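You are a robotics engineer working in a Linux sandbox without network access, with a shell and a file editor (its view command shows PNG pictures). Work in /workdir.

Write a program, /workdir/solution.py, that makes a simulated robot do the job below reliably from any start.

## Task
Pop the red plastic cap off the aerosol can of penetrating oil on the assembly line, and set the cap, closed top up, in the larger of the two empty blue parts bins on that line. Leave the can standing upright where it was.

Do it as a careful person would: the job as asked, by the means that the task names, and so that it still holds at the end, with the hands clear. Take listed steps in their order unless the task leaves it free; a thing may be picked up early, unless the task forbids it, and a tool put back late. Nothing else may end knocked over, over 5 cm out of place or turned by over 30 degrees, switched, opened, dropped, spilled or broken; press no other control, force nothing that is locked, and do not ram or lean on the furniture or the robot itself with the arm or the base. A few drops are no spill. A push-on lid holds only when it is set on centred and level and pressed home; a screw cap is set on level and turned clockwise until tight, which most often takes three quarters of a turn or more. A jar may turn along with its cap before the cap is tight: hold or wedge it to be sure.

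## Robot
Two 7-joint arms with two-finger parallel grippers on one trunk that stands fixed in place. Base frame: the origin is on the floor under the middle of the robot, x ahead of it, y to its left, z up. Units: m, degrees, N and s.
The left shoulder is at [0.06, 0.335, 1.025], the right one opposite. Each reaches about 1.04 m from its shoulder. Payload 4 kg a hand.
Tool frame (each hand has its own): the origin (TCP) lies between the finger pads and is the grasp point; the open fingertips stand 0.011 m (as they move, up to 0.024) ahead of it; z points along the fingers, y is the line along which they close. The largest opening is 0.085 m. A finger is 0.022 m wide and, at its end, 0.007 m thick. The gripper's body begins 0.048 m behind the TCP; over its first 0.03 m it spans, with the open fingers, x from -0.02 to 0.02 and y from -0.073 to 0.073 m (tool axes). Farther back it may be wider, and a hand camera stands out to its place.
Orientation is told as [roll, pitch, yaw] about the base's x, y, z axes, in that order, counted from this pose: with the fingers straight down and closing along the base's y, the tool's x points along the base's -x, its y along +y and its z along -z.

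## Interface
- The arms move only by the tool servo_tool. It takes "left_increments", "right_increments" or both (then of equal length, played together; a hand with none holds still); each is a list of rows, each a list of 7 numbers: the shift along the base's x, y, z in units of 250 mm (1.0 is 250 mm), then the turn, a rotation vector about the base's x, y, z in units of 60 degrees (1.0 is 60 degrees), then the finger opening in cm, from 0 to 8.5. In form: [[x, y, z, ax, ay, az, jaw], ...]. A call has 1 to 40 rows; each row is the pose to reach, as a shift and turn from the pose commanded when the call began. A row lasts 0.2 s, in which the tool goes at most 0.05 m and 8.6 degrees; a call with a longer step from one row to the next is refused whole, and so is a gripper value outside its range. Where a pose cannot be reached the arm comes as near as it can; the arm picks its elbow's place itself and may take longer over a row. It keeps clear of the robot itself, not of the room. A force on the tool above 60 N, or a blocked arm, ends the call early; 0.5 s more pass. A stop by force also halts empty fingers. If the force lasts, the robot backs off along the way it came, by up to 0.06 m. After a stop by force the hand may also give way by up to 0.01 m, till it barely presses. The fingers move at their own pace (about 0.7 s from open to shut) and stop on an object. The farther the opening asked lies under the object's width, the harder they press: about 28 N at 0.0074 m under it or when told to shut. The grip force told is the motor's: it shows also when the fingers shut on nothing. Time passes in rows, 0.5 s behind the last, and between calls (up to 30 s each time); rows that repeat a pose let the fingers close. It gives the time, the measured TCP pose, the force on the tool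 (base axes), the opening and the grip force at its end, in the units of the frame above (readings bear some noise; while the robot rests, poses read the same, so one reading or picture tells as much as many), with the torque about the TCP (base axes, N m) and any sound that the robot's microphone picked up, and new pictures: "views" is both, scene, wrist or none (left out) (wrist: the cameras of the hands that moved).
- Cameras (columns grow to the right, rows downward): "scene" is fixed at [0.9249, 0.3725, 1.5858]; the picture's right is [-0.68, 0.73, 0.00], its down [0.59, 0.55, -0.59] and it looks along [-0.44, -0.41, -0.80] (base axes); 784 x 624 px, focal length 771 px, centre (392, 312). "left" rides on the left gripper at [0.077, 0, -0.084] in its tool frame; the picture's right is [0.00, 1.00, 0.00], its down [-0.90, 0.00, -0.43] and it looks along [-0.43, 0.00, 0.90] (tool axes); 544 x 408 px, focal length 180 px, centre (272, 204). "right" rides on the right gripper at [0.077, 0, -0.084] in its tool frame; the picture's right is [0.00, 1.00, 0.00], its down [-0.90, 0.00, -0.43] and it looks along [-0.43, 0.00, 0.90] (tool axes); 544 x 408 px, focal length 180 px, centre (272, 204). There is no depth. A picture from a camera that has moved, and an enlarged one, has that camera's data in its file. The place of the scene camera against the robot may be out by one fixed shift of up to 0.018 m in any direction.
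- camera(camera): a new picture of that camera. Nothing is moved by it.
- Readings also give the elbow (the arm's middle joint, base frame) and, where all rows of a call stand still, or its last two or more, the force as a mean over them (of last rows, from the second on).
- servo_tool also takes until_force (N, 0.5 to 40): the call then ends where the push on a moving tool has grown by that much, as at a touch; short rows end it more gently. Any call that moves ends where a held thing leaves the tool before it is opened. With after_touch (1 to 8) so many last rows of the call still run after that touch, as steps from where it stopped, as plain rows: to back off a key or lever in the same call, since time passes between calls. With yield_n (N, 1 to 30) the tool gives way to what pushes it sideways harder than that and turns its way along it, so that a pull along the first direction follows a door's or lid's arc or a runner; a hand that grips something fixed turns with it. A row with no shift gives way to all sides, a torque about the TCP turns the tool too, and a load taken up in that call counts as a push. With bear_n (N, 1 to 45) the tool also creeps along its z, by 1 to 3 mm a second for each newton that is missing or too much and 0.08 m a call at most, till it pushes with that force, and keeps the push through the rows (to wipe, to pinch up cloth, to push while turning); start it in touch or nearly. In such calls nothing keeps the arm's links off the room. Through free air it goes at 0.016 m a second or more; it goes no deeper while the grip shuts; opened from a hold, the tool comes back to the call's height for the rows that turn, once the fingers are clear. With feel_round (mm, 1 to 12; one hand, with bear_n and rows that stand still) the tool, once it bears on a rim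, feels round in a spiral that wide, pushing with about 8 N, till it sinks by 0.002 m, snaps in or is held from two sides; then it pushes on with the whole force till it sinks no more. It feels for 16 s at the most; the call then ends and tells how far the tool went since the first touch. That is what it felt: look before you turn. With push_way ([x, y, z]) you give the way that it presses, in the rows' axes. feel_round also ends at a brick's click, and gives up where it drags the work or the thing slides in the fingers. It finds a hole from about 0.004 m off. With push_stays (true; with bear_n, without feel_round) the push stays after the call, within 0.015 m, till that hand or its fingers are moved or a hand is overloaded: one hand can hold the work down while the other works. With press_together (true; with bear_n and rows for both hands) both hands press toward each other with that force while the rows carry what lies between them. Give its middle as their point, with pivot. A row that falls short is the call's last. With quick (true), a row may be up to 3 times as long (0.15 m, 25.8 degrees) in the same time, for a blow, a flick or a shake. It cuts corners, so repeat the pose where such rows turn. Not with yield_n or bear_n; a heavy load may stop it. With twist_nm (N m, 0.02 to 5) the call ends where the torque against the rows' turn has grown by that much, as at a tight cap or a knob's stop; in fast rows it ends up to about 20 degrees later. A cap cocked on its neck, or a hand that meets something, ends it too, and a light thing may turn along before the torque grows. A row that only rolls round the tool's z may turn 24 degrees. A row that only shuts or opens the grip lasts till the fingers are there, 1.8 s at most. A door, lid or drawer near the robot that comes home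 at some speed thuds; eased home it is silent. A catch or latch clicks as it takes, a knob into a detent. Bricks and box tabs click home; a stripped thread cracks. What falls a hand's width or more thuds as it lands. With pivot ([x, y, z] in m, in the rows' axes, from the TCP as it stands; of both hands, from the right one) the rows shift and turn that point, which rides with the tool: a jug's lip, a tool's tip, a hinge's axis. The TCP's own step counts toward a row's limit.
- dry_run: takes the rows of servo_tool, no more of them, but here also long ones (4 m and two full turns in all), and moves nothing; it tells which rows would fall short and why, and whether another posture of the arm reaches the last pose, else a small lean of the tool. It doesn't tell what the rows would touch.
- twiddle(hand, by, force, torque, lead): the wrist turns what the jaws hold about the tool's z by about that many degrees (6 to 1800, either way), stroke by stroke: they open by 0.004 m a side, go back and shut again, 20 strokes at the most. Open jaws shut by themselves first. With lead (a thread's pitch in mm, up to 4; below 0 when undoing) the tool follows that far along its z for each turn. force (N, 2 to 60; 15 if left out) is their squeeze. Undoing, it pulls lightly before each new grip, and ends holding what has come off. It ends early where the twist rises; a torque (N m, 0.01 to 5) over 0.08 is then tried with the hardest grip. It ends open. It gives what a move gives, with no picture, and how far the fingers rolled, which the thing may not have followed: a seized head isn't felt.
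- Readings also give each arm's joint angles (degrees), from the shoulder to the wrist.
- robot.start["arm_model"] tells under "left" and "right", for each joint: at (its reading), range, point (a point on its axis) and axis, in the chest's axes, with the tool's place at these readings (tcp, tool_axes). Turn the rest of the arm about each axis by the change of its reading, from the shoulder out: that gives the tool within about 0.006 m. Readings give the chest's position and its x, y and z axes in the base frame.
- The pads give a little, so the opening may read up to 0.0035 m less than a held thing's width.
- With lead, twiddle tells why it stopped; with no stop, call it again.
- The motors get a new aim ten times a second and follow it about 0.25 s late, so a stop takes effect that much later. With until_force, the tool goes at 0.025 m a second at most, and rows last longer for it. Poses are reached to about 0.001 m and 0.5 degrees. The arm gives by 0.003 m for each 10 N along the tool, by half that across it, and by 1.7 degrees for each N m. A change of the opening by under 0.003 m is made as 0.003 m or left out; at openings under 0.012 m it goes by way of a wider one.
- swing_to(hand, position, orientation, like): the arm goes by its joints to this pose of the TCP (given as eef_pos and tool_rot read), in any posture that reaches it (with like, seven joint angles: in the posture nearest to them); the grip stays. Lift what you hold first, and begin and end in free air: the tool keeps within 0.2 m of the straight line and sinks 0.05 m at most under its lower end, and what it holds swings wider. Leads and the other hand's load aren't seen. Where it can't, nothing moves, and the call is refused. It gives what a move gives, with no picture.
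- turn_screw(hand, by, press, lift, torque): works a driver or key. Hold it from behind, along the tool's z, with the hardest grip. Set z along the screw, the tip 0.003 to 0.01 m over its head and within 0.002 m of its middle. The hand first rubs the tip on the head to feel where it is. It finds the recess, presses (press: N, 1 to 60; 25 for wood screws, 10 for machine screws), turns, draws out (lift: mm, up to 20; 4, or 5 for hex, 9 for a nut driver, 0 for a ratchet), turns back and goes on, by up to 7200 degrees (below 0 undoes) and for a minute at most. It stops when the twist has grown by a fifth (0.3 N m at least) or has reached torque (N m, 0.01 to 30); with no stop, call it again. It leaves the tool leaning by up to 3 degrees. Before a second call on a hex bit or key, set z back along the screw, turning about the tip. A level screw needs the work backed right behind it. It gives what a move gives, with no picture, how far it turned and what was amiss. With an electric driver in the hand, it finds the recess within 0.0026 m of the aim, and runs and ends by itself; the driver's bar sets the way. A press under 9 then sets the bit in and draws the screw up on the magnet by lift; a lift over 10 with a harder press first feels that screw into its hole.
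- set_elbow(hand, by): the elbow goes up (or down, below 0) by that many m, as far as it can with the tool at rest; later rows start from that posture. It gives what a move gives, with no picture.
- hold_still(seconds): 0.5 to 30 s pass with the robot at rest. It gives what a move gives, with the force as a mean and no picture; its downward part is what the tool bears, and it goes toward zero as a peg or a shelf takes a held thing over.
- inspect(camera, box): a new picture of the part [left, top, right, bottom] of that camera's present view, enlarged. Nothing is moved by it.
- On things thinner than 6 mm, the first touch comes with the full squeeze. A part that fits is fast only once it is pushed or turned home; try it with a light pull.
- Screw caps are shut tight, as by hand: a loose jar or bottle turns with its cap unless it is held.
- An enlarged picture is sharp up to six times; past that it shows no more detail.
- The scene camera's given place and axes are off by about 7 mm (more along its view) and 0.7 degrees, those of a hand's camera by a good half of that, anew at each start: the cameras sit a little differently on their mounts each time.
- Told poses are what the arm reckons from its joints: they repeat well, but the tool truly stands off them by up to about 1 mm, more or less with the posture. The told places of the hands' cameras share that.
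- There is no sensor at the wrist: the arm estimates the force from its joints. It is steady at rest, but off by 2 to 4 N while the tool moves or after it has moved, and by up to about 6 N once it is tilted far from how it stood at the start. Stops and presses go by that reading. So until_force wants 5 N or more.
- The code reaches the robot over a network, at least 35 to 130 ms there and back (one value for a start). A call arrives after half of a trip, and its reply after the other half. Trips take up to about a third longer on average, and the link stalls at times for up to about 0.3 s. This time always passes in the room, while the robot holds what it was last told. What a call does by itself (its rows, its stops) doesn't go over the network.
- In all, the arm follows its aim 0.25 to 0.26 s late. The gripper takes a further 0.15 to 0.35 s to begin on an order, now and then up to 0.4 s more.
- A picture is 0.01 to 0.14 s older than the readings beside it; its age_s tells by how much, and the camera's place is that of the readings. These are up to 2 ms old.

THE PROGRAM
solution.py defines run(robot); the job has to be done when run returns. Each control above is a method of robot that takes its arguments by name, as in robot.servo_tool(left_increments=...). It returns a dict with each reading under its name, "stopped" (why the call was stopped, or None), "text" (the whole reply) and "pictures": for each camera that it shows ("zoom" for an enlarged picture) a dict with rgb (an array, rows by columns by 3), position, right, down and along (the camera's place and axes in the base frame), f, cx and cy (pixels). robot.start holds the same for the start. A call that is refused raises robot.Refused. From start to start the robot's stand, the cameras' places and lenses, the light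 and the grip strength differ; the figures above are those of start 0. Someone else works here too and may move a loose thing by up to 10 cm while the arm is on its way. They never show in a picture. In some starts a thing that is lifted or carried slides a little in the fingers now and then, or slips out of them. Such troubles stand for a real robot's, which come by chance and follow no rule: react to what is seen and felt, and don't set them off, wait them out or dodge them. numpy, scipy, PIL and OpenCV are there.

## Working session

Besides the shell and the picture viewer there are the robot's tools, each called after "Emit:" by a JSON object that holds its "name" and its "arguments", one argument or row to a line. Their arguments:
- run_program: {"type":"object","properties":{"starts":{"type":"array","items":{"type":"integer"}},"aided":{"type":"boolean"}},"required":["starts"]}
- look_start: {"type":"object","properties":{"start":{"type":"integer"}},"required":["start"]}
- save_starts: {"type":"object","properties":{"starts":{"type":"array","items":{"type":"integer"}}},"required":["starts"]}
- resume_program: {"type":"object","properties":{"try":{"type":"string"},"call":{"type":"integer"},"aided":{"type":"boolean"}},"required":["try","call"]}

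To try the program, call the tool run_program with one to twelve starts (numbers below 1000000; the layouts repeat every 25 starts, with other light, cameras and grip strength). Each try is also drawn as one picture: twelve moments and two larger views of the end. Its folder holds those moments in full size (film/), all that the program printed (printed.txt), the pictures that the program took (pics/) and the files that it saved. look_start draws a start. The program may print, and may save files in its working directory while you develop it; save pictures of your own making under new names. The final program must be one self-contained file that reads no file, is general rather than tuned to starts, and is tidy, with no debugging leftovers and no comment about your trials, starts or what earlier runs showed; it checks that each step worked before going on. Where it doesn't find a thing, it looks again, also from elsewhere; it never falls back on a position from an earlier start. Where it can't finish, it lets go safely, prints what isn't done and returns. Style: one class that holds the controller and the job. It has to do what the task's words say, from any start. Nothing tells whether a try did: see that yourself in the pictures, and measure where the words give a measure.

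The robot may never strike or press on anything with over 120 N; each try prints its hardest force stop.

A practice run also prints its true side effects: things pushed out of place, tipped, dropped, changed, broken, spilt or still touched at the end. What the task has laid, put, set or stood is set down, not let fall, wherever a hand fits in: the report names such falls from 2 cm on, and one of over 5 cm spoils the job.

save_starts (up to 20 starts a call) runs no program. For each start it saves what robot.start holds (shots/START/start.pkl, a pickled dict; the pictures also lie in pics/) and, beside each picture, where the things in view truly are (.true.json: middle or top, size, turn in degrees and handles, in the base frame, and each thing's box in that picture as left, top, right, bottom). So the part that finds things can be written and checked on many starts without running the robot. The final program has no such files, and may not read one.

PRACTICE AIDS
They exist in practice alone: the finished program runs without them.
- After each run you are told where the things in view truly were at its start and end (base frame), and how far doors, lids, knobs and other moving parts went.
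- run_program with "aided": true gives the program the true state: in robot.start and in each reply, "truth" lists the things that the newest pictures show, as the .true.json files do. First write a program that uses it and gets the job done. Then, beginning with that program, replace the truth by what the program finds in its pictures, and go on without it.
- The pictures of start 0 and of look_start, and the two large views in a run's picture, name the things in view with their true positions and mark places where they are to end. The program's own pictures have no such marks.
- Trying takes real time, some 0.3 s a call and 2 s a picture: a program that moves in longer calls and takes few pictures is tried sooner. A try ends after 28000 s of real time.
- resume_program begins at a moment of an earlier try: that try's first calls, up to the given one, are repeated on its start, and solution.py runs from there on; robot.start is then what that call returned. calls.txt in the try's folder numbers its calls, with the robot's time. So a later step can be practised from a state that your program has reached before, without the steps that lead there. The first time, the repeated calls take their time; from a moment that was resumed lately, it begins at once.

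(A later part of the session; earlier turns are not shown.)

```bash
cd /workdir && sed -n 520,1030p dev/main.py
```

```text
                continue
            for guess in (box[:3], np.r_[middle, box[2]]):
                place, misfit = fit(patch, lambda p: bin_body(np.r_[p, box[3:]], table), guess, [0.02, 0.02, 15])
                if misfit < 0.02:
                    self.bins[0] = np.r_[place, box[3:]]
                    return np.linalg.norm(place[:2] - box[:2])
        return None

    def track_held_cap(self, picture):
        """Update where the cap sits in the left fingers, in case it has slid."""
        tcp, axes = self.pose('left')
        offset, top = self.held
        for patch in patches(picture, 'red')[:1]:
            centre, misfit = locate_cap(patch, axes @ top)
            if misfit < 0.015 and 0.005 < np.linalg.norm(centre - tcp - axes @ offset) < 0.03:
                self.held = (centre - tcp) @ axes, top

    def can_foot(self):
        """The outline of the can's lower part, where its label is red."""
        return round_body(self.can, UP, [(RADIUS + 0.006, -0.004), (RADIUS + 0.006, 0.062)])

    def label_share(self):
        """How much of the place of the can's foot looks red to the right camera."""
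        picture, foot = self.look('right'), self.can_foot()
        outline = convex(project(picture, foot))
        return sum(coverage(patch, foot) for patch in patches(picture, 'red')
                   if outside(outline, patch['middle'][None])[0] < 0)

    def spot_cap(self, picture):
        """The misfit and pose of the cap, wherever it rests in this picture; or None."""
        fits = []
        for patch in patches(picture, 'red', self.can_foot())[:4]:
            centre, misfit = locate_cap(patch)
            if misfit < 0.05 and np.linalg.norm(centre - self.can - CAP_SEAT * UP) < 0.035:
                return 0.0, centre, UP
            middle = at_height(picture, patch['middle'], self.can[2] + 0.03)
            on_line = middle[0] > self.can[0] - 0.25 and np.linalg.norm(middle - self.can) < 0.9
            if on_line and patch['whole'] > 0.3 and coverage(patch, round_body(middle, UP, CAP_PROFILE)) > 0.25:
                fits.append(resting_cap(patch, self.can[2] + BIN_FLOOR * self.in_bin(middle)))
                if fits[-1][0] > 0.015:
                    on_rim = resting_cap(patch, self.can[2] + self.bins[0][5])
                    if on_rim[2][2] and self.in_bin(on_rim[1], 0.015) and not self.in_bin(on_rim[1], -0.025):
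                        fits.append(on_rim)
        return min((item for item in fits if item[0] < 0.04), key=lambda item: item[0], default=None)

    def search_cap(self):
        """Where the cap is, as seen from where the left hand stands or else from the lookouts."""
        seen = self.spot_cap(self.look('left'))
        for lookout in LOOKOUTS:
            if seen is None:
                self.cross_to(np.array(lookout['left'][0]), aim(lookout['left'][1], 45))
                self.to_lookout(lookout, ['right'])
                seen = self.spot_cap(self.look('left')) or self.spot_cap(self.look('right'))
        if seen is None:
            raise RuntimeError('the cap is not to be seen on the line')
        return seen[1]

    def enlarged_cap(self, picture, centre):
        """The misfit and pose of the cap from an enlarged view, with its ends told apart; or None."""
        pixels = project(picture, round_body(centre, UP, [(0.045, -0.035), (0.045, 0.035)]))
        box = np.clip([pixels.min(0) - 5, pixels.max(0) + 5], 0, picture['rgb'].shape[1::-1]).astype(int)
        hand = self.eye('left')
        zoom = self.corrected(hand, self.robot.inspect(camera=hand, box=box.ravel().tolist())['pictures']['zoom'])
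        seen = self.spot_cap(zoom)
        if seen is not None and seen[2][2] > 0 and open_upward(zoom, seen[1]):
            return seen[0], seen[1], -UP
        return seen

    def find_cap(self):
        """The pose of the cap once it lies still, from the clearest of a few views from above."""
        centre, views = self.search_cap(), []
        for aside in (0, -0.07, 0.07, 0, -0.04, 0.04):
            if self.on_can(centre):
                return centre, UP
            tcp = centre - 0.06 * level(self.heading('left', centre))
            tcp[1:] = min(tcp[1] + aside, self.shoulder['left'][1] + 0.15), self.can[2] + CROSSING
            self.cross_to(tcp, aim(self.heading('left', tcp), 50))
            picture = self.look('left')
            self.track_bin(picture)
            seen = self.spot_cap(picture)
            if seen is None or np.linalg.norm(seen[1] - centre) > 0.025:
                centre, views = self.search_cap(), []
                continue
            views += filter(None, [self.enlarged_cap(picture, seen[1])])
            if views:
                misfit, centre, top = min(views, key=lambda view: view[0])
                if misfit < (0.012 if top[2] else 0.005) or len(views) == 3:
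                    return centre, top
        raise RuntimeError('the cap cannot be seen well enough to pick it up')

    def cap_error(self, centre, top):
        """How far a resting cap with a known axis lies from centre, as the left camera sees it now."""
        fits = [fit(patch, lambda p: round_body(centre + [*p, 0], top, CAP_PROFILE), [0, 0], [0.05, 0.05], inner=0.3)
                for patch in patches(self.look('left'), 'red', self.can_foot())[:2]]
        errors = [np.r_[error, 0] for error, misfit in fits if misfit < 0.04]
        return min(errors, key=np.linalg.norm, default=np.zeros(3))

    def on_can(self, centre):
        return centre[2] > self.can[2] + CAP_SEAT - 0.04

    def in_bin(self, centre, margin=0.0):
        """Whether a point lies within the larger bin's outline, widened by margin."""
        x, y, yaw, length, width, _ = self.bins[0]
        offset = centre - [x, y, 0]
        return max(abs(offset @ level(yaw)) - length / 2, abs(offset @ level(yaw + 90)) - width / 2) < margin

    # ------------------------------------------------------------ planning

    def plan_can_grip(self):
        """A nearly level grip on the can's lower part, from the side away from the left hand."""
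        obstacles, options = self.obstacles(with_can=False), []
        for turn, pitch, height in itertools.product((12, 6, 18, 0, 24, -8), (15, 10, 20), (0.05, 0.06, 0.07)):
            tcp, axes = self.can + height * UP, aim(self.heading('right', self.can) + turn, pitch)
            if self.reaches('right', tcp, axes):
                room = min(self.clearance(tcp - back * axes[:, 2], axes, OPEN, obstacles) for back in (0, 0.06, 0.12))
                options.append((min(room, 0.012), tcp, axes))
        if not options or max(option[0] for option in options) < 0.002:
            raise RuntimeError('the right hand cannot get at the can')
        return max(options, key=lambda option: option[0])[1:]

    def plan_cap_grip(self):
        """The steepest grip on the seated cap with which it can be lifted and set in the bin."""
        tcp = self.can + (CAP_SEAT + CAP_GRIP) * UP
        goal = np.r_[self.bins[0][:2], self.can[2] + CAP_HEIGHT / 2 + CAP_GRIP]
        goal -= 0.003 * level(self.heading('left', goal))
        for pitch in np.arange(56, 14, -0.5):
            axes = aim(self.heading('left', tcp), pitch)
            if self.reaches('left', tcp + 0.055 * UP, axes) and (
                    pitch <= 40 or self.reaches('left', goal, aim(self.heading('left', goal), pitch))):
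                return tcp, axes
        raise RuntimeError('the left hand cannot get at the cap')

    def plan_bin_poses(self, offset, top, allowance=0.01):
        """The hand poses that stand a cap held like this in the bin, the roomiest first.

        The hand's boxes are generous and the way down ends at a touch, so it is enough if the hand
        is clear of the bin when it is higher by the allowance.
        """
        x, y, yaw, length, width, _ = self.bins[0]
        middle = np.array([x, y, self.can[2] + BIN_FLOOR])
        heading, options = self.heading('left', middle), []
        obstacles = self.obstacles(near=middle)
        pitch = np.degrees(np.arctan2(-top[2], top[0]))
        for turn, tilt, ahead in itertools.product((0, -10, 10), (0, -3, 3, -6, 6), np.arange(-0.02, 0.021, 0.002)):
            axes, move = aim(heading + turn, pitch + tilt), ahead * level(heading)
            tcp = middle + move + cap_depth(axes @ top) * UP - axes @ offset
            spare = min(length / 2 - abs(move @ level(yaw)), width / 2 - abs(move @ level(yaw + 90)))
            if (spare > BIN_TAPER + RADIUS and self.reaches('left', tcp, axes)
                    and self.clearance(tcp + allowance * UP, axes, OPEN, obstacles) > 0):
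                room = min(self.clearance(tcp, axes, OPEN, obstacles), 0.01)
                options.append((room - 0.001 * abs(tilt) - 0.0001 * abs(turn) - 0.1 * abs(ahead), tcp, axes))
        return [option[1:] for option in sorted(options, key=lambda option: -option[0])]

    def work_spot(self):
        """The roomiest place on the line between the can and the bins."""
        obstacles = self.obstacles()
        feet = [bin_body(box, self.can[2])[-8:] for box in self.bins]
        spots = np.vstack([np.linspace(self.can, foot[foot[:, 0].argsort()[:2]].mean(0), 40) for foot in feet])
        spots -= [0.025, 0, 0]
        spots = spots[[not self.in_bin(spot) for spot in spots]]
        room = np.linalg.norm(spots[:, None, :2] - obstacles[:, :2], axis=2).min(1)
        return spots[(np.minimum(room, 0.1) - 0.2 * np.linalg.norm(spots - self.shoulder['left'], axis=1)).argmax()]

    def hand_turns(self, point, roll_step):
        """A spread of left-hand orientations at a point, and a measure of each one's awkwardness."""
        turn, pitch, roll = np.array(list(itertools.product(
            range(-32, 49, 8), range(15, 61, 5), range(-160, 161, roll_step)))).T
        within_wrist = np.abs(roll - 1.5 * turn) <= 165
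        axes = aim(self.heading('left', point) + turn, pitch, roll)
        return (0.1 * np.abs(turn) + 0.05 * np.abs(roll))[within_wrist], axes[within_wrist]

    def plan_grips(self, centre, top):
        """The ways to grip a loose cap, the easiest first."""
        obstacles, grips = self.obstacles(near=centre), []
        heights = (0.012, 0.02) if abs(top[2]) > 0.5 else (0,)
        for awkward, axes in zip(*self.hand_turns(centre, 5)):
            local = top @ axes
            if abs(local[1]) < 0.05:
                # Across the cap's wall: with the middle of the pads, or more and more with their tips.
                local, ways = unit(local * [1, 0, 1]), ((0, 0.066), (0.012, 0.066), (0.022, 0.065))
            elif abs(local[1]) > 0.995:
                # From end to end, at the rim.
                local, ways = np.sign(local) * [0, 1, 0], ((0.026, CAP_HEIGHT), (0.04, CAP_HEIGHT))
            else:
                continue
            inward = unit(axes[:, 2] - (axes[:, 2] @ top) * top)
            for (short, width), high, play in itertools.product(ways, heights, (0.019, 0.011)):
                tcp = centre + high * UP - short * inward
                if not self.reaches('left', tcp, axes):
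                    continue
                room = min(self.clearance(tcp + back * way_out(axes), axes, width + play, obstacles)
                           for back in (0, 0.03, 0.07))
                if room > -0.003:
                    cost = awkward + 15000 * short ** 2 + 500 * (high - play) + 2000 * max(0.008 - room, 0)
                    cost += 15 * sum(np.trace(axes.T @ missed) > 2.85 for missed in self.missed)
                    cost += 200 * (tcp[0] + 0.011 * axes[0, 2] > self.barrier)
                    grips.append(Grip(cost, tcp, axes, width, width + play, (centre - tcp) @ axes, local))
        return sorted(grips, key=lambda grip: grip.cost)[:300]

    def plan_regrip(self, grips):
        """A grip, and the hand's pose at the work spot, that leave the cap upright; or None.

        Failing that, they leave it on its side with its closed end toward the robot, from where
        the next grip can stand it up.
        """
        spot, obstacles = self.work_spot(), self.obstacles()
        turns = [(cost, axes) for cost, axes in zip(*self.hand_turns(spot, 20))
                 if self.reaches('left', spot + 0.04 * UP, axes)
                 and self.clearance(spot + 0.045 * UP, axes, OPEN, obstacles) > 0]
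        if not grips or not turns:
            return None
        tops = np.einsum('tij,gj->gti', [axes for _, axes in turns], [grip.top for grip in grips])
        tilt = np.degrees(np.arccos(np.clip(tops[..., 2], -1, 1)))
        lying = 100 + 1.5 * np.abs(tilt - 85) + 30 * tops @ level(self.heading('left', spot))
        costs = np.where(tilt <= 32, tilt, np.where((60 < tilt) & (tilt < 108), lying, 300))
        costs += np.add.outer([grip.cost for grip in grips], [cost for cost, _ in turns])
        for index in costs.argsort(axis=None)[:4000]:
            grip, axes = grips[index // len(turns)], turns[index % len(turns)][1]
            tcp = spot + cap_depth(axes @ grip.top) * UP - axes @ grip.offset
            if self.reaches('left', tcp, axes) and self.clearance(tcp, axes, grip.width + 0.012, obstacles) > 0.003:
                return grip, (tcp, axes)
        return None

    # ------------------------------------------------------------ the job

    def survey(self):
        """Unfold both arms toward the line, and find the can and the two bins."""
        for hand in HANDS:
            tcp, heading = LOOKOUTS[0][hand]
            self.swing(hand, np.array(tcp), aim(heading, 45))
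        for lookout in LOOKOUTS:
            if lookout is not LOOKOUTS[0]:
                self.to_lookout(lookout)
            self.track_can(HANDS)
            self.overview += [patch for hand in self.eyes for patch in patches(self.look(hand), 'blue')[:5]]
            if self.can is not None:
                self.find_bins()
            if len(self.bins) >= 2:
                return
        raise RuntimeError('the can was not found' if self.can is None else 'the two empty bins were not found')

    def hold_can(self):
        """Grip the can with the right hand and press it lightly on the line."""
        for attempt in range(6):
            (tcp, axes), (cap_tcp, cap_axes) = self.plan_can_grip(), self.plan_cap_grip()
            grip_height = tcp[2] - self.can[2]
            self.go({'right': (tcp - 0.14 * axes[:, 2], axes), 'left': (cap_tcp - 0.14 * cap_axes[:, 2], cap_axes)})
            moved = self.track_can(HANDS)
            if moved is None:
                self.to_lookout(LOOKOUTS[attempt % len(LOOKOUTS)])
                self.track_can(HANDS)
            if moved is None or moved > 0.02:
                continue
            if 'right' in self.eyes:
                self.label = self.label_share()
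            for back, watchers in ((0.07, HANDS), (0, ['left'])):
                self.go({'right': (self.can + grip_height * UP - back * axes[:, 2], axes)}, 0.015)
                moved = self.track_can(watchers) if back or 'left' in self.eyes else 0
                if moved is None or moved > 0.008:
                    break
            else:
                self.set_jaw('right', 0)
                if self.grips('right', 2 * RADIUS):
                    self.shift('right', -CAN_PRESS * UP)
                    return
                self.set_jaw('right', OPEN)
            self.go({'right': (self.pose('right')[0] - 0.1 * axes[:, 2], axes)}, 0.02)
        raise RuntimeError('the can could not be gripped')

    def rest_can(self):
        """Lower the held can until it bears on the line; the stop also ends any pressure on it."""
        tcp, axes = self.pose('right')
        self.move({'right': (tcp - 0.012 * UP, axes)}, 0.002, until_force=5)

    def slide_can(self, nearer):
        """Slide the held can over the line's top toward the robot."""
        by = -nearer * level(0)
        self.rest_can()
        self.shift('right', by, rows=8)
        self.can, self.drawn = self.can + by, self.drawn + nearer

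    def grip_seated_cap(self):
        """Shut the left fingers on the cap, correcting the aim on the way; returns whether they hold it."""
        for back in (0.06, 0, 0):
            tcp, axes = self.plan_cap_grip()
            if back or np.linalg.norm(tcp - self.pose('left')[0]) > 0.002:
                self.go({'left': (tcp - back * axes[:, 2], axes)}, 0.015)
                self.track_can(['left'])
        self.set_jaw('left', 0)
        return self.grips('left', 2 * RADIUS)

    def work_cap_loose(self):
        """Pull on the cap and rock it, a little more each time; returns whether it gave."""
        tcp, axes = self.pose('left')
        lever = (CAP_GRIP + CAP_HEIGHT / 2) * UP
        forward = unit(axes[:, 2] * [1, 1, 0])
        reply = self.shift('left', 0.012 * UP, rows=8)
        for angle in (1, -1, 2, -2, 3, -3, 4, -4, None):
            if 'pop' in str(reply.get('heard')) or self.pose('left')[0][2] > tcp[2] + 0.01:
                return True
            if angle is None or reply['stopped']:
                return False
            turns = [-forward * angle * share for share in (0.5, 1, 1, 0.5, 0, 0)]
            reply = self.play({'left': [(Rotation.from_rotvec(turn, degrees=True).apply(lever) - lever, turn)
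                                        for turn in turns]})

    def pop_cap(self):
        """Get the cap off the held can and lift it straight up over the nozzle."""
        for nearer in (0, 0.05, 0.04, 0):
            if nearer:
                # Stretched far out, the left arm pulls only weakly.
                self.slide_can(nearer)
                self.shift('right', -CAN_PRESS * UP)
            gripped = self.grip_seated_cap()
            self.find_bins()    # again, with the height of the line now known from close by
            tcp, axes = self.pose('left')
            if gripped and self.work_cap_loose():
                self.move({'left': (tcp + 0.055 * UP, axes)}, 0.012)
                if self.pose('left')[0][2] > tcp[2] + 0.04 or not self.grips('left'):
                    self.held = -CAP_GRIP * axes[2], axes[2]
                    self.todo['cap'] = 'the cap is off the can but not set in the bin'
                    return
            self.move({'left': (tcp, axes)}, 0.004)
            self.set_jaw('left', OPEN)
            self.go({'left': (tcp - 0.12 * axes[:, 2], axes)}, 0.02)
        raise RuntimeError('the cap did not come off')

    def release_can(self):
        """See that the can stands in its place, let go of it and draw the right hand away."""
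        if abs(self.drawn) > 0.001:
            self.slide_can(-self.drawn)
        self.rest_can()
        self.set_jaw('right', OPEN)
        tcp, axes = self.pose('right')
        self.go({'right': (tcp - 0.14 * axes[:, 2], axes)}, 0.02)
        if self.label and self.label_share() < 0.5 * self.label:
            self.todo['can'] = 'the can does not seem to stand where it was'
        self.to_lookout(LOOKOUTS[0], ['right'])

    def release_cap(self, opening=OPEN):
        """Open the left fingers and draw them away from the cap."""
        self.set_jaw('left', opening)
        self.held = None
        tcp, axes = self.pose('left')
        self.go({'left': (tcp + 0.07 * way_out(axes), axes)}, 0.012)
        self.jaw['left'] = OPEN

    def carry_to_bin(self):
        """Carry the held cap over the bin and set it down; returns whether it was set down."""
        for _ in range(8):
            if not self.grips('left'):
                break
            seen = True
            if 'left' in self.eyes:
                picture = self.look('left')
                self.track_held_cap(picture)
                seen = self.track_bin(picture) is not None
            goals = self.plan_bin_poses(*self.held, allowance=0.016)
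            if not goals:
                break
            (tcp, axes), (tcp_now, axes_now) = goals[0], self.pose('left')
            over_rim = tcp + (self.bins[0][5] + 0.023) * UP
            way = (self.pulled_in('left', over_rim, axes) - tcp_now) * [1, 1, 0]
            if np.linalg.norm(way) > 0.15 and tcp_now[2] > over_rim[2] + 0.03:
                # Keep the height until the hand is past the can, and carry low from there on.
                past = tcp_now + max((self.can - tcp_now) @ unit(way) + 0.075, 0.01) * unit(way)
                self.go({'left': (past, axes_now)}, 0.025)
                self.go({'left': (np.r_[past[:2], over_rim[2]] + 0.05 * unit(way), axes)}, 0.025)
            elif np.linalg.norm(way) > 0.025 or not seen:
                self.cross_to(over_rim + (0 if seen else 0.06) * UP, axes)
            else:
                self.go({'left': (over_rim - 0.03 * UP, axes)}, 0.015)
                if self.grips('left') and self.lower(tcp, axes) < 0.012 and self.grips('left'):
                    self.release_cap()
                    return True
                self.go({'left': (over_rim, axes)}, 0.015)
        return False

    def set_aside(self, tcp, axes, width):
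        """Set the held cap down at the work spot, with the hand in the given pose."""
        if self.grips('left'):
            self.cross_to(tcp, axes)
        if self.grips('left'):
            self.go({'left': (tcp + 0.06 * UP, axes)}, 0.02)
        if self.grips('left'):
            self.lower(tcp, axes)
        self.release_cap(width + 0.012)

    def deliver(self):
        """Put the held cap in the bin or, failing that, on the line; returns whether it is in the bin."""
        if self.carry_to_bin():
            return True
        if self.grips('left'):
            plan = self.plan_regrip([Grip(0, *self.pose('left'), 2 * RADIUS, OPEN, *self.held)])
            if plan is None:
                raise RuntimeError('there is no room to set the cap down')
            self.set_aside(*plan[1], 2 * RADIUS)
        self.held = None
        self.set_jaw('left', OPEN)
        return False

    def pick_up(self, grip):
        """Grip a loose cap and lift it; returns whether the fingers hold it as planned."""
        tcp, axes = grip.tcp, grip.axes
        before = tcp + 0.06 * way_out(axes)
        self.jaw['left'] = grip.opening
        self.cross_to(before, axes)
        blocked = self.feel_to(before, axes) > 0.008
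        if not blocked:
            error = self.cap_error(tcp + axes @ grip.offset, axes @ grip.top)
            if np.linalg.norm(error) > 0.015:
                self.release_cap(grip.opening)
                return False
            blocked = self.feel_to(tcp + error, axes) > 0.006
        if blocked:
            self.barrier = self.pose('left')[0][0] + 0.011 * axes[0, 2] - 0.001
        else:
            self.set_jaw('left', 0)
        if not self.grips('left', grip.width):
            self.missed.append(axes)
            self.release_cap(grip.opening)
            return False
        self.held, self.missed, self.barrier = (grip.offset, grip.top), [], np.inf
        self.go({'left': (before, axes)}, 0.012)
        return True

    def recover(self, centre, top):
        """Bring a loose cap one step nearer to its place; returns whether it was set in the bin."""
        grips = self.plan_grips(centre, top)
        if top[2] > 0:
            easy = [grip for grip in grips[:12] if grip.cost < grips[0].cost + 10]
            ways = [len(self.plan_bin_poses(grip.offset, grip.top)) for grip in easy]
            if any(ways):
                return self.pick_up(easy[np.argmax(ways)]) and self.deliver()
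            if np.linalg.norm((centre - self.work_spot())[:2]) < 0.015:
                raise RuntimeError('the left hand cannot reach into the bin')
        plan = self.plan_regrip(grips)
        if plan is None:
            raise RuntimeError('the left hand cannot get at the cap where it lies')
        grip, pose = plan
        if self.pick_up(grip):
            self.set_aside(*pose, grip.width)
        return False

    def do_job(self):
        self.survey()
        centre, top, placed = self.can + CAP_SEAT * UP, UP, False
        for _ in range(12):
            if self.on_can(centre):
                self.hold_can()
                self.pop_cap()
                placed = self.deliver()
                self.release_can()
            else:
                placed = self.recover(centre, top)
            centre, top = self.find_cap()
            standing = top[2] > 0 and self.in_bin(centre, -RADIUS) and centre[2] < self.can[2] + CAP_HEIGHT
            if placed and standing:
                del self.todo['cap']
                return
            self.todo['cap'] = ('the cap is still on the can' if self.on_can(centre) else
                                'the cap stands in the bin, but it fell there' if standing else
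                                'the cap is off the can but not set in the bin')
        raise RuntimeError('the tries are used up')

    def let_go(self):
        """Put down whatever the hands hold and take them clear."""
        if self.grips('left') and self.held is not None:
            tcp, axes = self.pose('left')
            floor = self.can[2] + cap_depth(axes @ self.held[1]) - (axes @ self.held[0])[2]
            self.lower(np.r_[tcp[:2], floor], axes)
        if self.jaw['left'] < OPEN:
            self.release_cap()
        if self.jaw['right'] < OPEN:
            self.release_can()
        if self.can is not None:
            self.rise(self.can[2] + CROSSING)

    def run(self):
        try:
            self.do_job()
        except (RuntimeError, self.robot.Refused) as trouble:
            self.todo['why'] = str(trouble)
            try:
                self.let_go()
            except (RuntimeError, self.robot.Refused) as further:
                self.todo['hands'] = f'the hands could not be taken clear: {further}'
        if self.todo:
            print('Not done: ' + '; '.join(self.todo.values()) + '.')
        else:
            print('Done: the cap stands closed top up in the larger bin, and the can where it was.')


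def run(robot):
    CapJob(robot).run()
```

```bash
cd /workdir && cat dev/drop4.py && echo ------- && cat dev/trace.py && echo ------ && cat dev/summ.py && cp dev/main.py dev/main_v6.py && cp dev/main.py solution.py && python -c "import solution"
```

```text
class Job(CapJob):
    dropped=False
    def carry_to_bin(self):
        if self.dropped: return super().carry_to_bin()
        self.dropped=True
        rng=np.random.default_rng(int(np.asarray(self.robot.start['pictures']['scene']['rgb']).sum())+SEED)
        tcp,axes=self.pose('left');goal,ax=self.plan_bin_poses(*self.held)[0]
        u=rng.uniform(0.0,1.0);low=goal[2]+self.bins[0][5]+0.023
        for k in (0.23,0.38,1):
            v=min(k,u);p=tcp+(goal-tcp)*[v,v,0];p[2]=np.interp(v,[0.23,0.38],[tcp[2],low])
            self.go({'left':(p,axes if v<=0.23 else ax)},0.025)
            if u<k: break
        if self.grips('left'):
            log('DROP',u);self.set_jaw('left',OPEN)
        return False
SEED=0
-------


# ---- development tracing
import builtins, pickle, time
def log(*a):
    with open('log.txt','a') as f: builtins.print(*a,file=f)
def _fmt(x):
    if isinstance(x,dict): return '{..}' if 'rgb' in x or 'picture' in x else {k:_fmt(v) for k,v in x.items()}
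    if isinstance(x,np.ndarray): return 'R(p%.0f h%.0f x%.2f y%.2f)'%(np.degrees(np.arcsin(-x[2,2])),np.degrees(np.arctan2(x[1,2],x[0,2])),x[2,0],x[2,1]) if x.shape==(3,3) else x.round(4).tolist() if x.size<8 else 'arr'
    if isinstance(x,(list,tuple)): return [_fmt(v) for v in x] if len(x)<8 and not (x and isinstance(x[0],Grip) and isinstance(x,list)) else 'list%d'%len(x)
    if isinstance(x,(float,np.floating)): return round(float(x),4)
    return x
def _truth(job):
    T=getattr(job,'T',{})
    return [(k[:3],T[k]['centre'],T[k]['tilt'],T[k]['yaw']) for k in ('lid','penetrating oil can','parts bin0.24') if k in T]
def _note(job,r):
    job.T=getattr(job,'T',{})
    for t in r.get('truth') or []: job.T[t['name']+str(t['size'][1] if 'bin' in t['name'] else '')]=t
def _wrap(name):
    f=getattr(CapJob,name)
    def g(self,*a,**k):
        t=time.process_time();out=f(self,*a,**k)
        if name=='play':
            _note(self,out);h=list(a[0])[0]
            log('   play t=%.1f'%out['clock'],h,len(a[0][h]),out[h+'_eef_pos'],_fmt(self.pose(h)[1]),'F',out[h+'_force'],'w',out[h+'_gripper_width'],'q7',out[h+'_joint angles'][6],out.get('heard') or '',(out['stopped'] or '')[:70],_truth(self)[:2])
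        else: log(name,_fmt(a),'->',_fmt(out),'(%.1fs)'%(time.process_time()-t),*((_fmt(self.can),) if name=='track_can' else (_fmt(self.bins),) if 'bin' in name and 'plan' not in name else (_fmt(self.held),) if 'held' in name else ()))
        return out
    setattr(CapJob,name,g)
for _n in 'play track_can find_bins track_bin track_held_cap label_share spot_cap find_cap enlarged_cap feel_to plan_can_grip plan_grips plan_regrip plan_bin_poses cap_error carrying_height lower work_cap_loose pick_up recover deliver'.split(): _wrap(_n)
class Spy:
    def __init__(s,robot): s._r=robot;s.n=0
    def __getattr__(s,k): return getattr(s._r,k)
    def _keep(s,r,cam,tag):
        _note(s.job,r);s.n+=1
        p=r['pictures'][tag]
        pickle.dump(dict(pic=s.job.corrected(cam,p),T=s.job.T,can=s.job.can,bins=s.job.bins,pose=s.job.pose(cam)),open('%03d_%s.pkl'%(s.n,tag),'wb'));log('   pic',s.n,tag)
        return r
    def camera(s,camera): return s._keep(s._r.camera(camera=camera),camera,camera)
    def inspect(s,camera,box): return s._keep(s._r.inspect(camera=camera,box=box),camera,'zoom')
def run(robot):
    spy=Spy(robot);job=spy.job=globals().get('Job',CapJob)(spy);job.run();log('END',_truth(job),_fmt(job.mount))
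------
import sys,re,ast
for d in sys.argv[1:]:
    L=open(d+'/log.txt').read().split('\n');print('==',d[5:],open(d+'/printed.txt').read().strip().split('\n')[-1][:8]);lid='';on=False;line=''
    for l in L:
        m=re.search(r"\('lid', (\[[^]]*\], [-\d.]+, [-\d.]+)\)",l)
        if m: lid=m.group(1).replace(' ','')
        if l.startswith('work_cap_loose'): on=True
        if not on: continue
        def r3(s): return re.sub(r'(\d\.\d{3})\d',r'\1',s).replace(', ',',').replace("'",'')
        if l.startswith('find_cap'): print(line);line=' found '+r3(l.split('-> ')[1].rsplit(' (',1)[0])+' true '+lid
        elif l.startswith("pick_up ['list"): line+='\n   grip '+l.split('-> ')[1][:5]
        elif l.startswith('pick_up'):
            g=ast.literal_eval(l[8:l.index(' -> ')])[0];line+=f"\n   grip c{g[0]:.0f} {g[2][2:-1]} w{g[3]} o{g[4]} d{sum(x*x for x in g[5])**.5:.3f} "+l.split('-> ')[1][:5]
        elif l.startswith('plan_regrip') and 'None' not in l: line+=' >'+re.findall(r"R\(([^)]*)\)",l)[-1]
        elif l.startswith('lower'): line+=' low '+l.split('-> ')[1].split()[0]+' '+lid
        elif l.startswith('feel_to'):
            v=float(l.split('-> ')[1].split()[0])
            if v>0.004: line+=f' short{v:.3f}'
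        elif 'left the tool' in l: line+=' SLIP'
        elif 'stopped in' in l and 'tool changed' not in l: line+=' STOP '+l[l.index('stopped in'):][:60]
        elif l.startswith('carrying_height'): line+=' H'+l.split('-> ')[1].split()[0]
        elif l.startswith('DROP'): line+=l[:9]
    print(line)
```

Emit:
{"name": "run_program", "arguments": {
  "starts": [303,304,305,306,307,308,309,310,311,312,313,314]
}}

```text
start 303: the program ran to its end; ended at 72 s after 46 calls; force stops 0; side effects: none; picture: runs/049_start303/film.png
truly, at the start (base frame, m): penetrating oil can middle [0.84, 0.09, 0.861], turned 0.0 degrees; marking machine head middle [0.415, 0.699, 0.972], slid to 0.0 (shut -0.007, open 0.022)
truly, at the end (base frame, m): penetrating oil can middle [0.842, 0.09, 0.861], turned -1.0 degrees; parts bin middle [0.9, 0.409, 0.817], turned 0.0 degrees; lid middle [0.895, 0.407, 0.806], turned 22.0 degrees; pump body middle [1.118, 0.321, 0.907], turned -93.0 degrees; pump body middle [1.114, 0.571, 0.907], turned -93.0 degrees; parts bin middle [0.965, -0.145, 0.81], turned 0.0 degrees; assembly line stop button middle [0.565, -0.49, 0.765], slid to 0.0 (shut 0.0, open 0.01)
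truly, parts that move: marking machine head slides from -7 (shut) to 22 (open) mm: 0 at the start, 0 to 0 on the way, 0 at the end; assembly line stop button slides from 0 (shut) to 10 (open) mm: 0 at the start, 0 to 0 on the way, 0 at the end
Done: the cap stands closed top up in the larger bin, and the can where it was.

start 304: the program ran to its end; ended at 79 s after 46 calls; force stops 0; side effects: none; picture: runs/049_start304/film.png
truly, at the start (base frame, m): penetrating oil can middle [0.94, 0.09, 0.861], turned 0.0 degrees
truly, at the end (base frame, m): penetrating oil can middle [0.941, 0.091, 0.861], turned 1.0 degrees; parts bin middle [1.0, 0.409, 0.817], turned 0.0 degrees; lid middle [0.996, 0.407, 0.806], turned 21.0 degrees; pump body middle [1.218, 0.321, 0.907], turned -93.0 degrees; pump body middle [1.214, 0.571, 0.907], turned -93.0 degrees; assembly line stop button middle [0.665, -0.49, 0.765], slid to 0.0 (shut 0.0, open 0.01)
truly, parts that move: assembly line stop button slides from 0 (shut) to 10 (open) mm: 0 at the start, 0 to 0 on the way, 0 at the end
Done: the cap stands closed top up in the larger bin, and the can where it was.

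start 305: the program ran to its end; ended at 79 s after 46 calls; force stops 0; side effects: none; picture: runs/049_start305/film.png
truly, at the start (base frame, m): penetrating oil can middle [0.89, 0.09, 0.861], turned 0.0 degrees
truly, at the end (base frame, m): penetrating oil can middle [0.893, 0.09, 0.861], turned -1.0 degrees; parts bin middle [0.95, 0.409, 0.817], turned 0.0 degrees; lid middle [0.949, 0.408, 0.806], turned 20.0 degrees; pump body middle [1.168, 0.321, 0.907], turned -93.0 degrees; pump body middle [1.164, 0.571, 0.907], turned -93.0 degrees
truly, parts that move: assembly line stop button slides from 0 (shut) to 10 (open) mm: 0 at the start, 0 to 0 on the way, 0 at the end
Done: the cap stands closed top up in the larger bin, and the can where it was.

start 306: the program ran to its end; ended at 78 s after 47 calls; force stops 0; side effects: none; picture: runs/049_start306/film.png
truly, at the start (base frame, m): penetrating oil can middle [0.84, 0.09, 0.861], turned 0.0 degrees
truly, at the end (base frame, m): penetrating oil can middle [0.842, 0.09, 0.861], turned -2.0 degrees; parts bin middle [0.9, 0.409, 0.817], turned 0.0 degrees; lid middle [0.899, 0.409, 0.806], turned 22.0 degrees; pump body middle [1.118, 0.321, 0.907], turned -93.0 degrees; pump body middle [1.114, 0.571, 0.907], turned -93.0 degrees; parts bin middle [0.965, -0.145, 0.81], turned 0.0 degrees
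truly, parts that move: assembly line stop button slides from 0 (shut) to 10 (open) mm: 0 at the start, 0 to 0 on the way, 0 at the end
Done: the cap stands closed top up in the larger bin, and the can where it was.

start 307: the program ran to its end; ended at 80 s after 46 calls; force stops 0; side effects: none; picture: runs/049_start307/film.png
truly, at the start (base frame, m): penetrating oil can middle [0.94, 0.09, 0.861], turned 0.0 degrees
truly, at the end (base frame, m): penetrating oil can middle [0.942, 0.09, 0.861], turned -1.0 degrees; parts bin middle [1.0, 0.409, 0.817], turned 0.0 degrees; lid middle [0.998, 0.408, 0.806], turned 18.0 degrees; pump body middle [1.218, 0.321, 0.907], turned -93.0 degrees; pump body middle [1.214, 0.571, 0.907], turned -93.0 degrees
truly, parts that move: assembly line stop button slides from 0 (shut) to 10 (open) mm: 0 at the start, 0 to 0 on the way, 0 at the end
Done: the cap stands closed top up in the larger bin, and the can where it was.

start 308: the program ran to its end; ended at 78 s after 47 calls; force stops 0; side effects: none; picture: runs/049_start308/film.png
truly, at the start (base frame, m): penetrating oil can middle [0.89, 0.09, 0.861], turned 0.0 degrees
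truly, at the end (base frame, m): penetrating oil can middle [0.893, 0.089, 0.861], turned -1.0 degrees; parts bin middle [0.95, 0.409, 0.817], turned 0.0 degrees; lid middle [0.95, 0.409, 0.806], turned 20.0 degrees; pump body middle [1.168, 0.321, 0.907], turned -93.0 degrees; pump body middle [1.164, 0.571, 0.907], turned -93.0 degrees; assembly line stop button middle [0.615, -0.49, 0.765], slid to 0.0 (shut 0.0, open 0.01)
truly, parts that move: assembly line stop button slides from 0 (shut) to 10 (open) mm: 0 at the start, 0 to 0 on the way, 0 at the end
Done: the cap stands closed top up in the larger bin, and the can where it was.

start 309: the program ran to its end; ended at 73 s after 45 calls; force stops 0; side effects: none; picture: runs/049_start309/film.png
truly, at the start (base frame, m): penetrating oil can middle [0.84, 0.09, 0.861], turned 0.0 degrees; marking machine head middle [0.415, 0.699, 0.972], slid to 0.0 (shut -0.007, open 0.022); lid middle [0.84, 0.09, 0.933], turned 0.0 degrees
truly, at the end (base frame, m): penetrating oil can middle [0.842, 0.091, 0.861], turned -1.0 degrees; parts bin middle [0.9, 0.409, 0.817], turned 0.0 degrees; lid middle [0.895, 0.408, 0.806], turned 22.0 degrees; pump body middle [1.118, 0.321, 0.907], turned -93.0 degrees; pump body middle [1.114, 0.571, 0.907], turned -93.0 degrees; parts bin middle [0.965, -0.145, 0.81], turned 0.0 degrees; assembly line stop button middle [0.565, -0.49, 0.765], slid to 0.0 (shut 0.0, open 0.01)
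truly, parts that move: marking machine head slides from -7 (shut) to 22 (open) mm: 0 at the start, 0 to 0 on the way, 0 at the end; assembly line stop button slides from 0 (shut) to 10 (open) mm: 0 at the start, 0 to 0 on the way, 0 at the end
Done: the cap stands closed top up in the larger bin, and the can where it was.

start 310: the program ran to its end; ended at 77 s after 47 calls; force stops 0; side effects: none; picture: runs/049_start310/film.png
truly, at the start (base frame, m): penetrating oil can middle [0.94, 0.09, 0.861], turned 0.0 degrees
truly, at the end (base frame, m): penetrating oil can middle [0.942, 0.09, 0.861], turned 0.0 degrees; parts bin middle [1.0, 0.409, 0.817], turned 0.0 degrees; lid middle [0.997, 0.409, 0.806], turned 19.0 degrees; pump body middle [1.218, 0.321, 0.907], turned -93.0 degrees; pump body middle [1.214, 0.571, 0.907], turned -93.0 degrees; assembly line stop button middle [0.665, -0.49, 0.765], slid to 0.0 (shut 0.0, open 0.01)
truly, parts that move: marking machine head slides from -7 (shut) to 22 (open) mm: 0 at the start, 0 to 0 on the way, 0 at the end; assembly line stop button slides from 0 (shut) to 10 (open) mm: 0 at the start, 0 to 0 on the way, 0 at the end
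Done: the cap stands closed top up in the larger bin, and the can where it was.

start 311: the program ran to its end; ended at 73 s after 45 calls; force stops 0; side effects: none; picture: runs/049_start311/film.png
truly, at the start (base frame, m): penetrating oil can middle [0.89, 0.09, 0.861], turned 0.0 degrees
truly, at the end (base frame, m): penetrating oil can middle [0.892, 0.091, 0.861], turned -1.0 degrees; parts bin middle [0.95, 0.409, 0.817], turned 0.0 degrees; lid middle [0.949, 0.409, 0.806], turned 20.0 degrees; pump body middle [1.168, 0.321, 0.907], turned -93.0 degrees; pump body middle [1.164, 0.571, 0.907], turned -93.0 degrees; assembly line stop button middle [0.615, -0.49, 0.765], slid to 0.0 (shut 0.0, open 0.01)
truly, parts that move: assembly line stop button slides from 0 (shut) to 10 (open) mm: 0 at the start, 0 to 0 on the way, 0 at the end
Done: the cap stands closed top up in the larger bin, and the can where it was.

start 312: the program ran to its end; ended at 80 s after 46 calls; force stops 0; side effects: none; picture: runs/049_start312/film.png
truly, at the start (base frame, m): penetrating oil can middle [0.94, 0.09, 0.861], turned 0.0 degrees
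truly, at the end (base frame, m): penetrating oil can middle [0.942, 0.091, 0.861], turned 0.0 degrees; parts bin middle [1.0, 0.409, 0.817], turned 0.0 degrees; lid middle [0.996, 0.407, 0.806], turned 16.0 degrees; pump body middle [1.218, 0.321, 0.907], turned -93.0 degrees; pump body middle [1.214, 0.571, 0.907], turned -93.0 degrees; assembly line stop button middle [0.665, -0.49, 0.765], slid to 0.0 (shut 0.0, open 0.01)
truly, parts that move: assembly line stop button slides from 0 (shut) to 10 (open) mm: 0 at the start, 0 to 0 on the way, 0 at the end
Done: the cap stands closed top up in the larger bin, and the can where it was.

start 313: the program ran to its end; ended at 76 s after 46 calls; force stops 0; side effects: none; picture: runs/049_start313/film.png
truly, at the start (base frame, m): penetrating oil can middle [0.89, 0.09, 0.861], turned 0.0 degrees; marking machine head middle [0.465, 0.699, 0.972], slid to 0.0 (shut -0.007, open 0.022)
truly, at the end (base frame, m): penetrating oil can middle [0.892, 0.09, 0.861], turned 0.0 degrees; parts bin middle [0.95, 0.409, 0.817], turned 0.0 degrees; lid middle [0.945, 0.41, 0.806], turned 18.0 degrees; pump body middle [1.168, 0.321, 0.907], turned -93.0 degrees; pump body middle [1.164, 0.571, 0.907], turned -93.0 degrees
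truly, parts that move: marking machine head slides from -7 (shut) to 22 (open) mm: 0 at the start, 0 to 0 on the way, 0 at the end; assembly line stop button slides from 0 (shut) to 10 (open) mm: 0 at the start, 0 to 0 on the way, 0 at the end
Done: the cap stands closed top up in the larger bin, and the can where it was.

start 314: the program ran to its end; ended at 73 s after 45 calls; force stops 0; side effects: none; picture: runs/049_start314/film.png
truly, at the start (base frame, m): penetrating oil can middle [0.94, 0.09, 0.861], turned 0.0 degrees
truly, at the end (base frame, m): penetrating oil can middle [0.942, 0.09, 0.861], turned 0.0 degrees; parts bin middle [1.0, 0.409, 0.817], turned 0.0 degrees; lid middle [0.997, 0.407, 0.806], turned 20.0 degrees; pump body middle [1.218, 0.321, 0.907], turned -93.0 degrees; pump body middle [1.214, 0.571, 0.907], turned -93.0 degrees; assembly line stop button middle [0.665, -0.49, 0.765], slid to 0.0 (shut 0.0, open 0.01)
truly, parts that move: assembly line stop button slides from 0 (shut) to 10 (open) mm: 0 at the start, 0 to 0 on the way, 0 at the end
Done: the cap stands closed top up in the larger bin, and the can where it was.
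```

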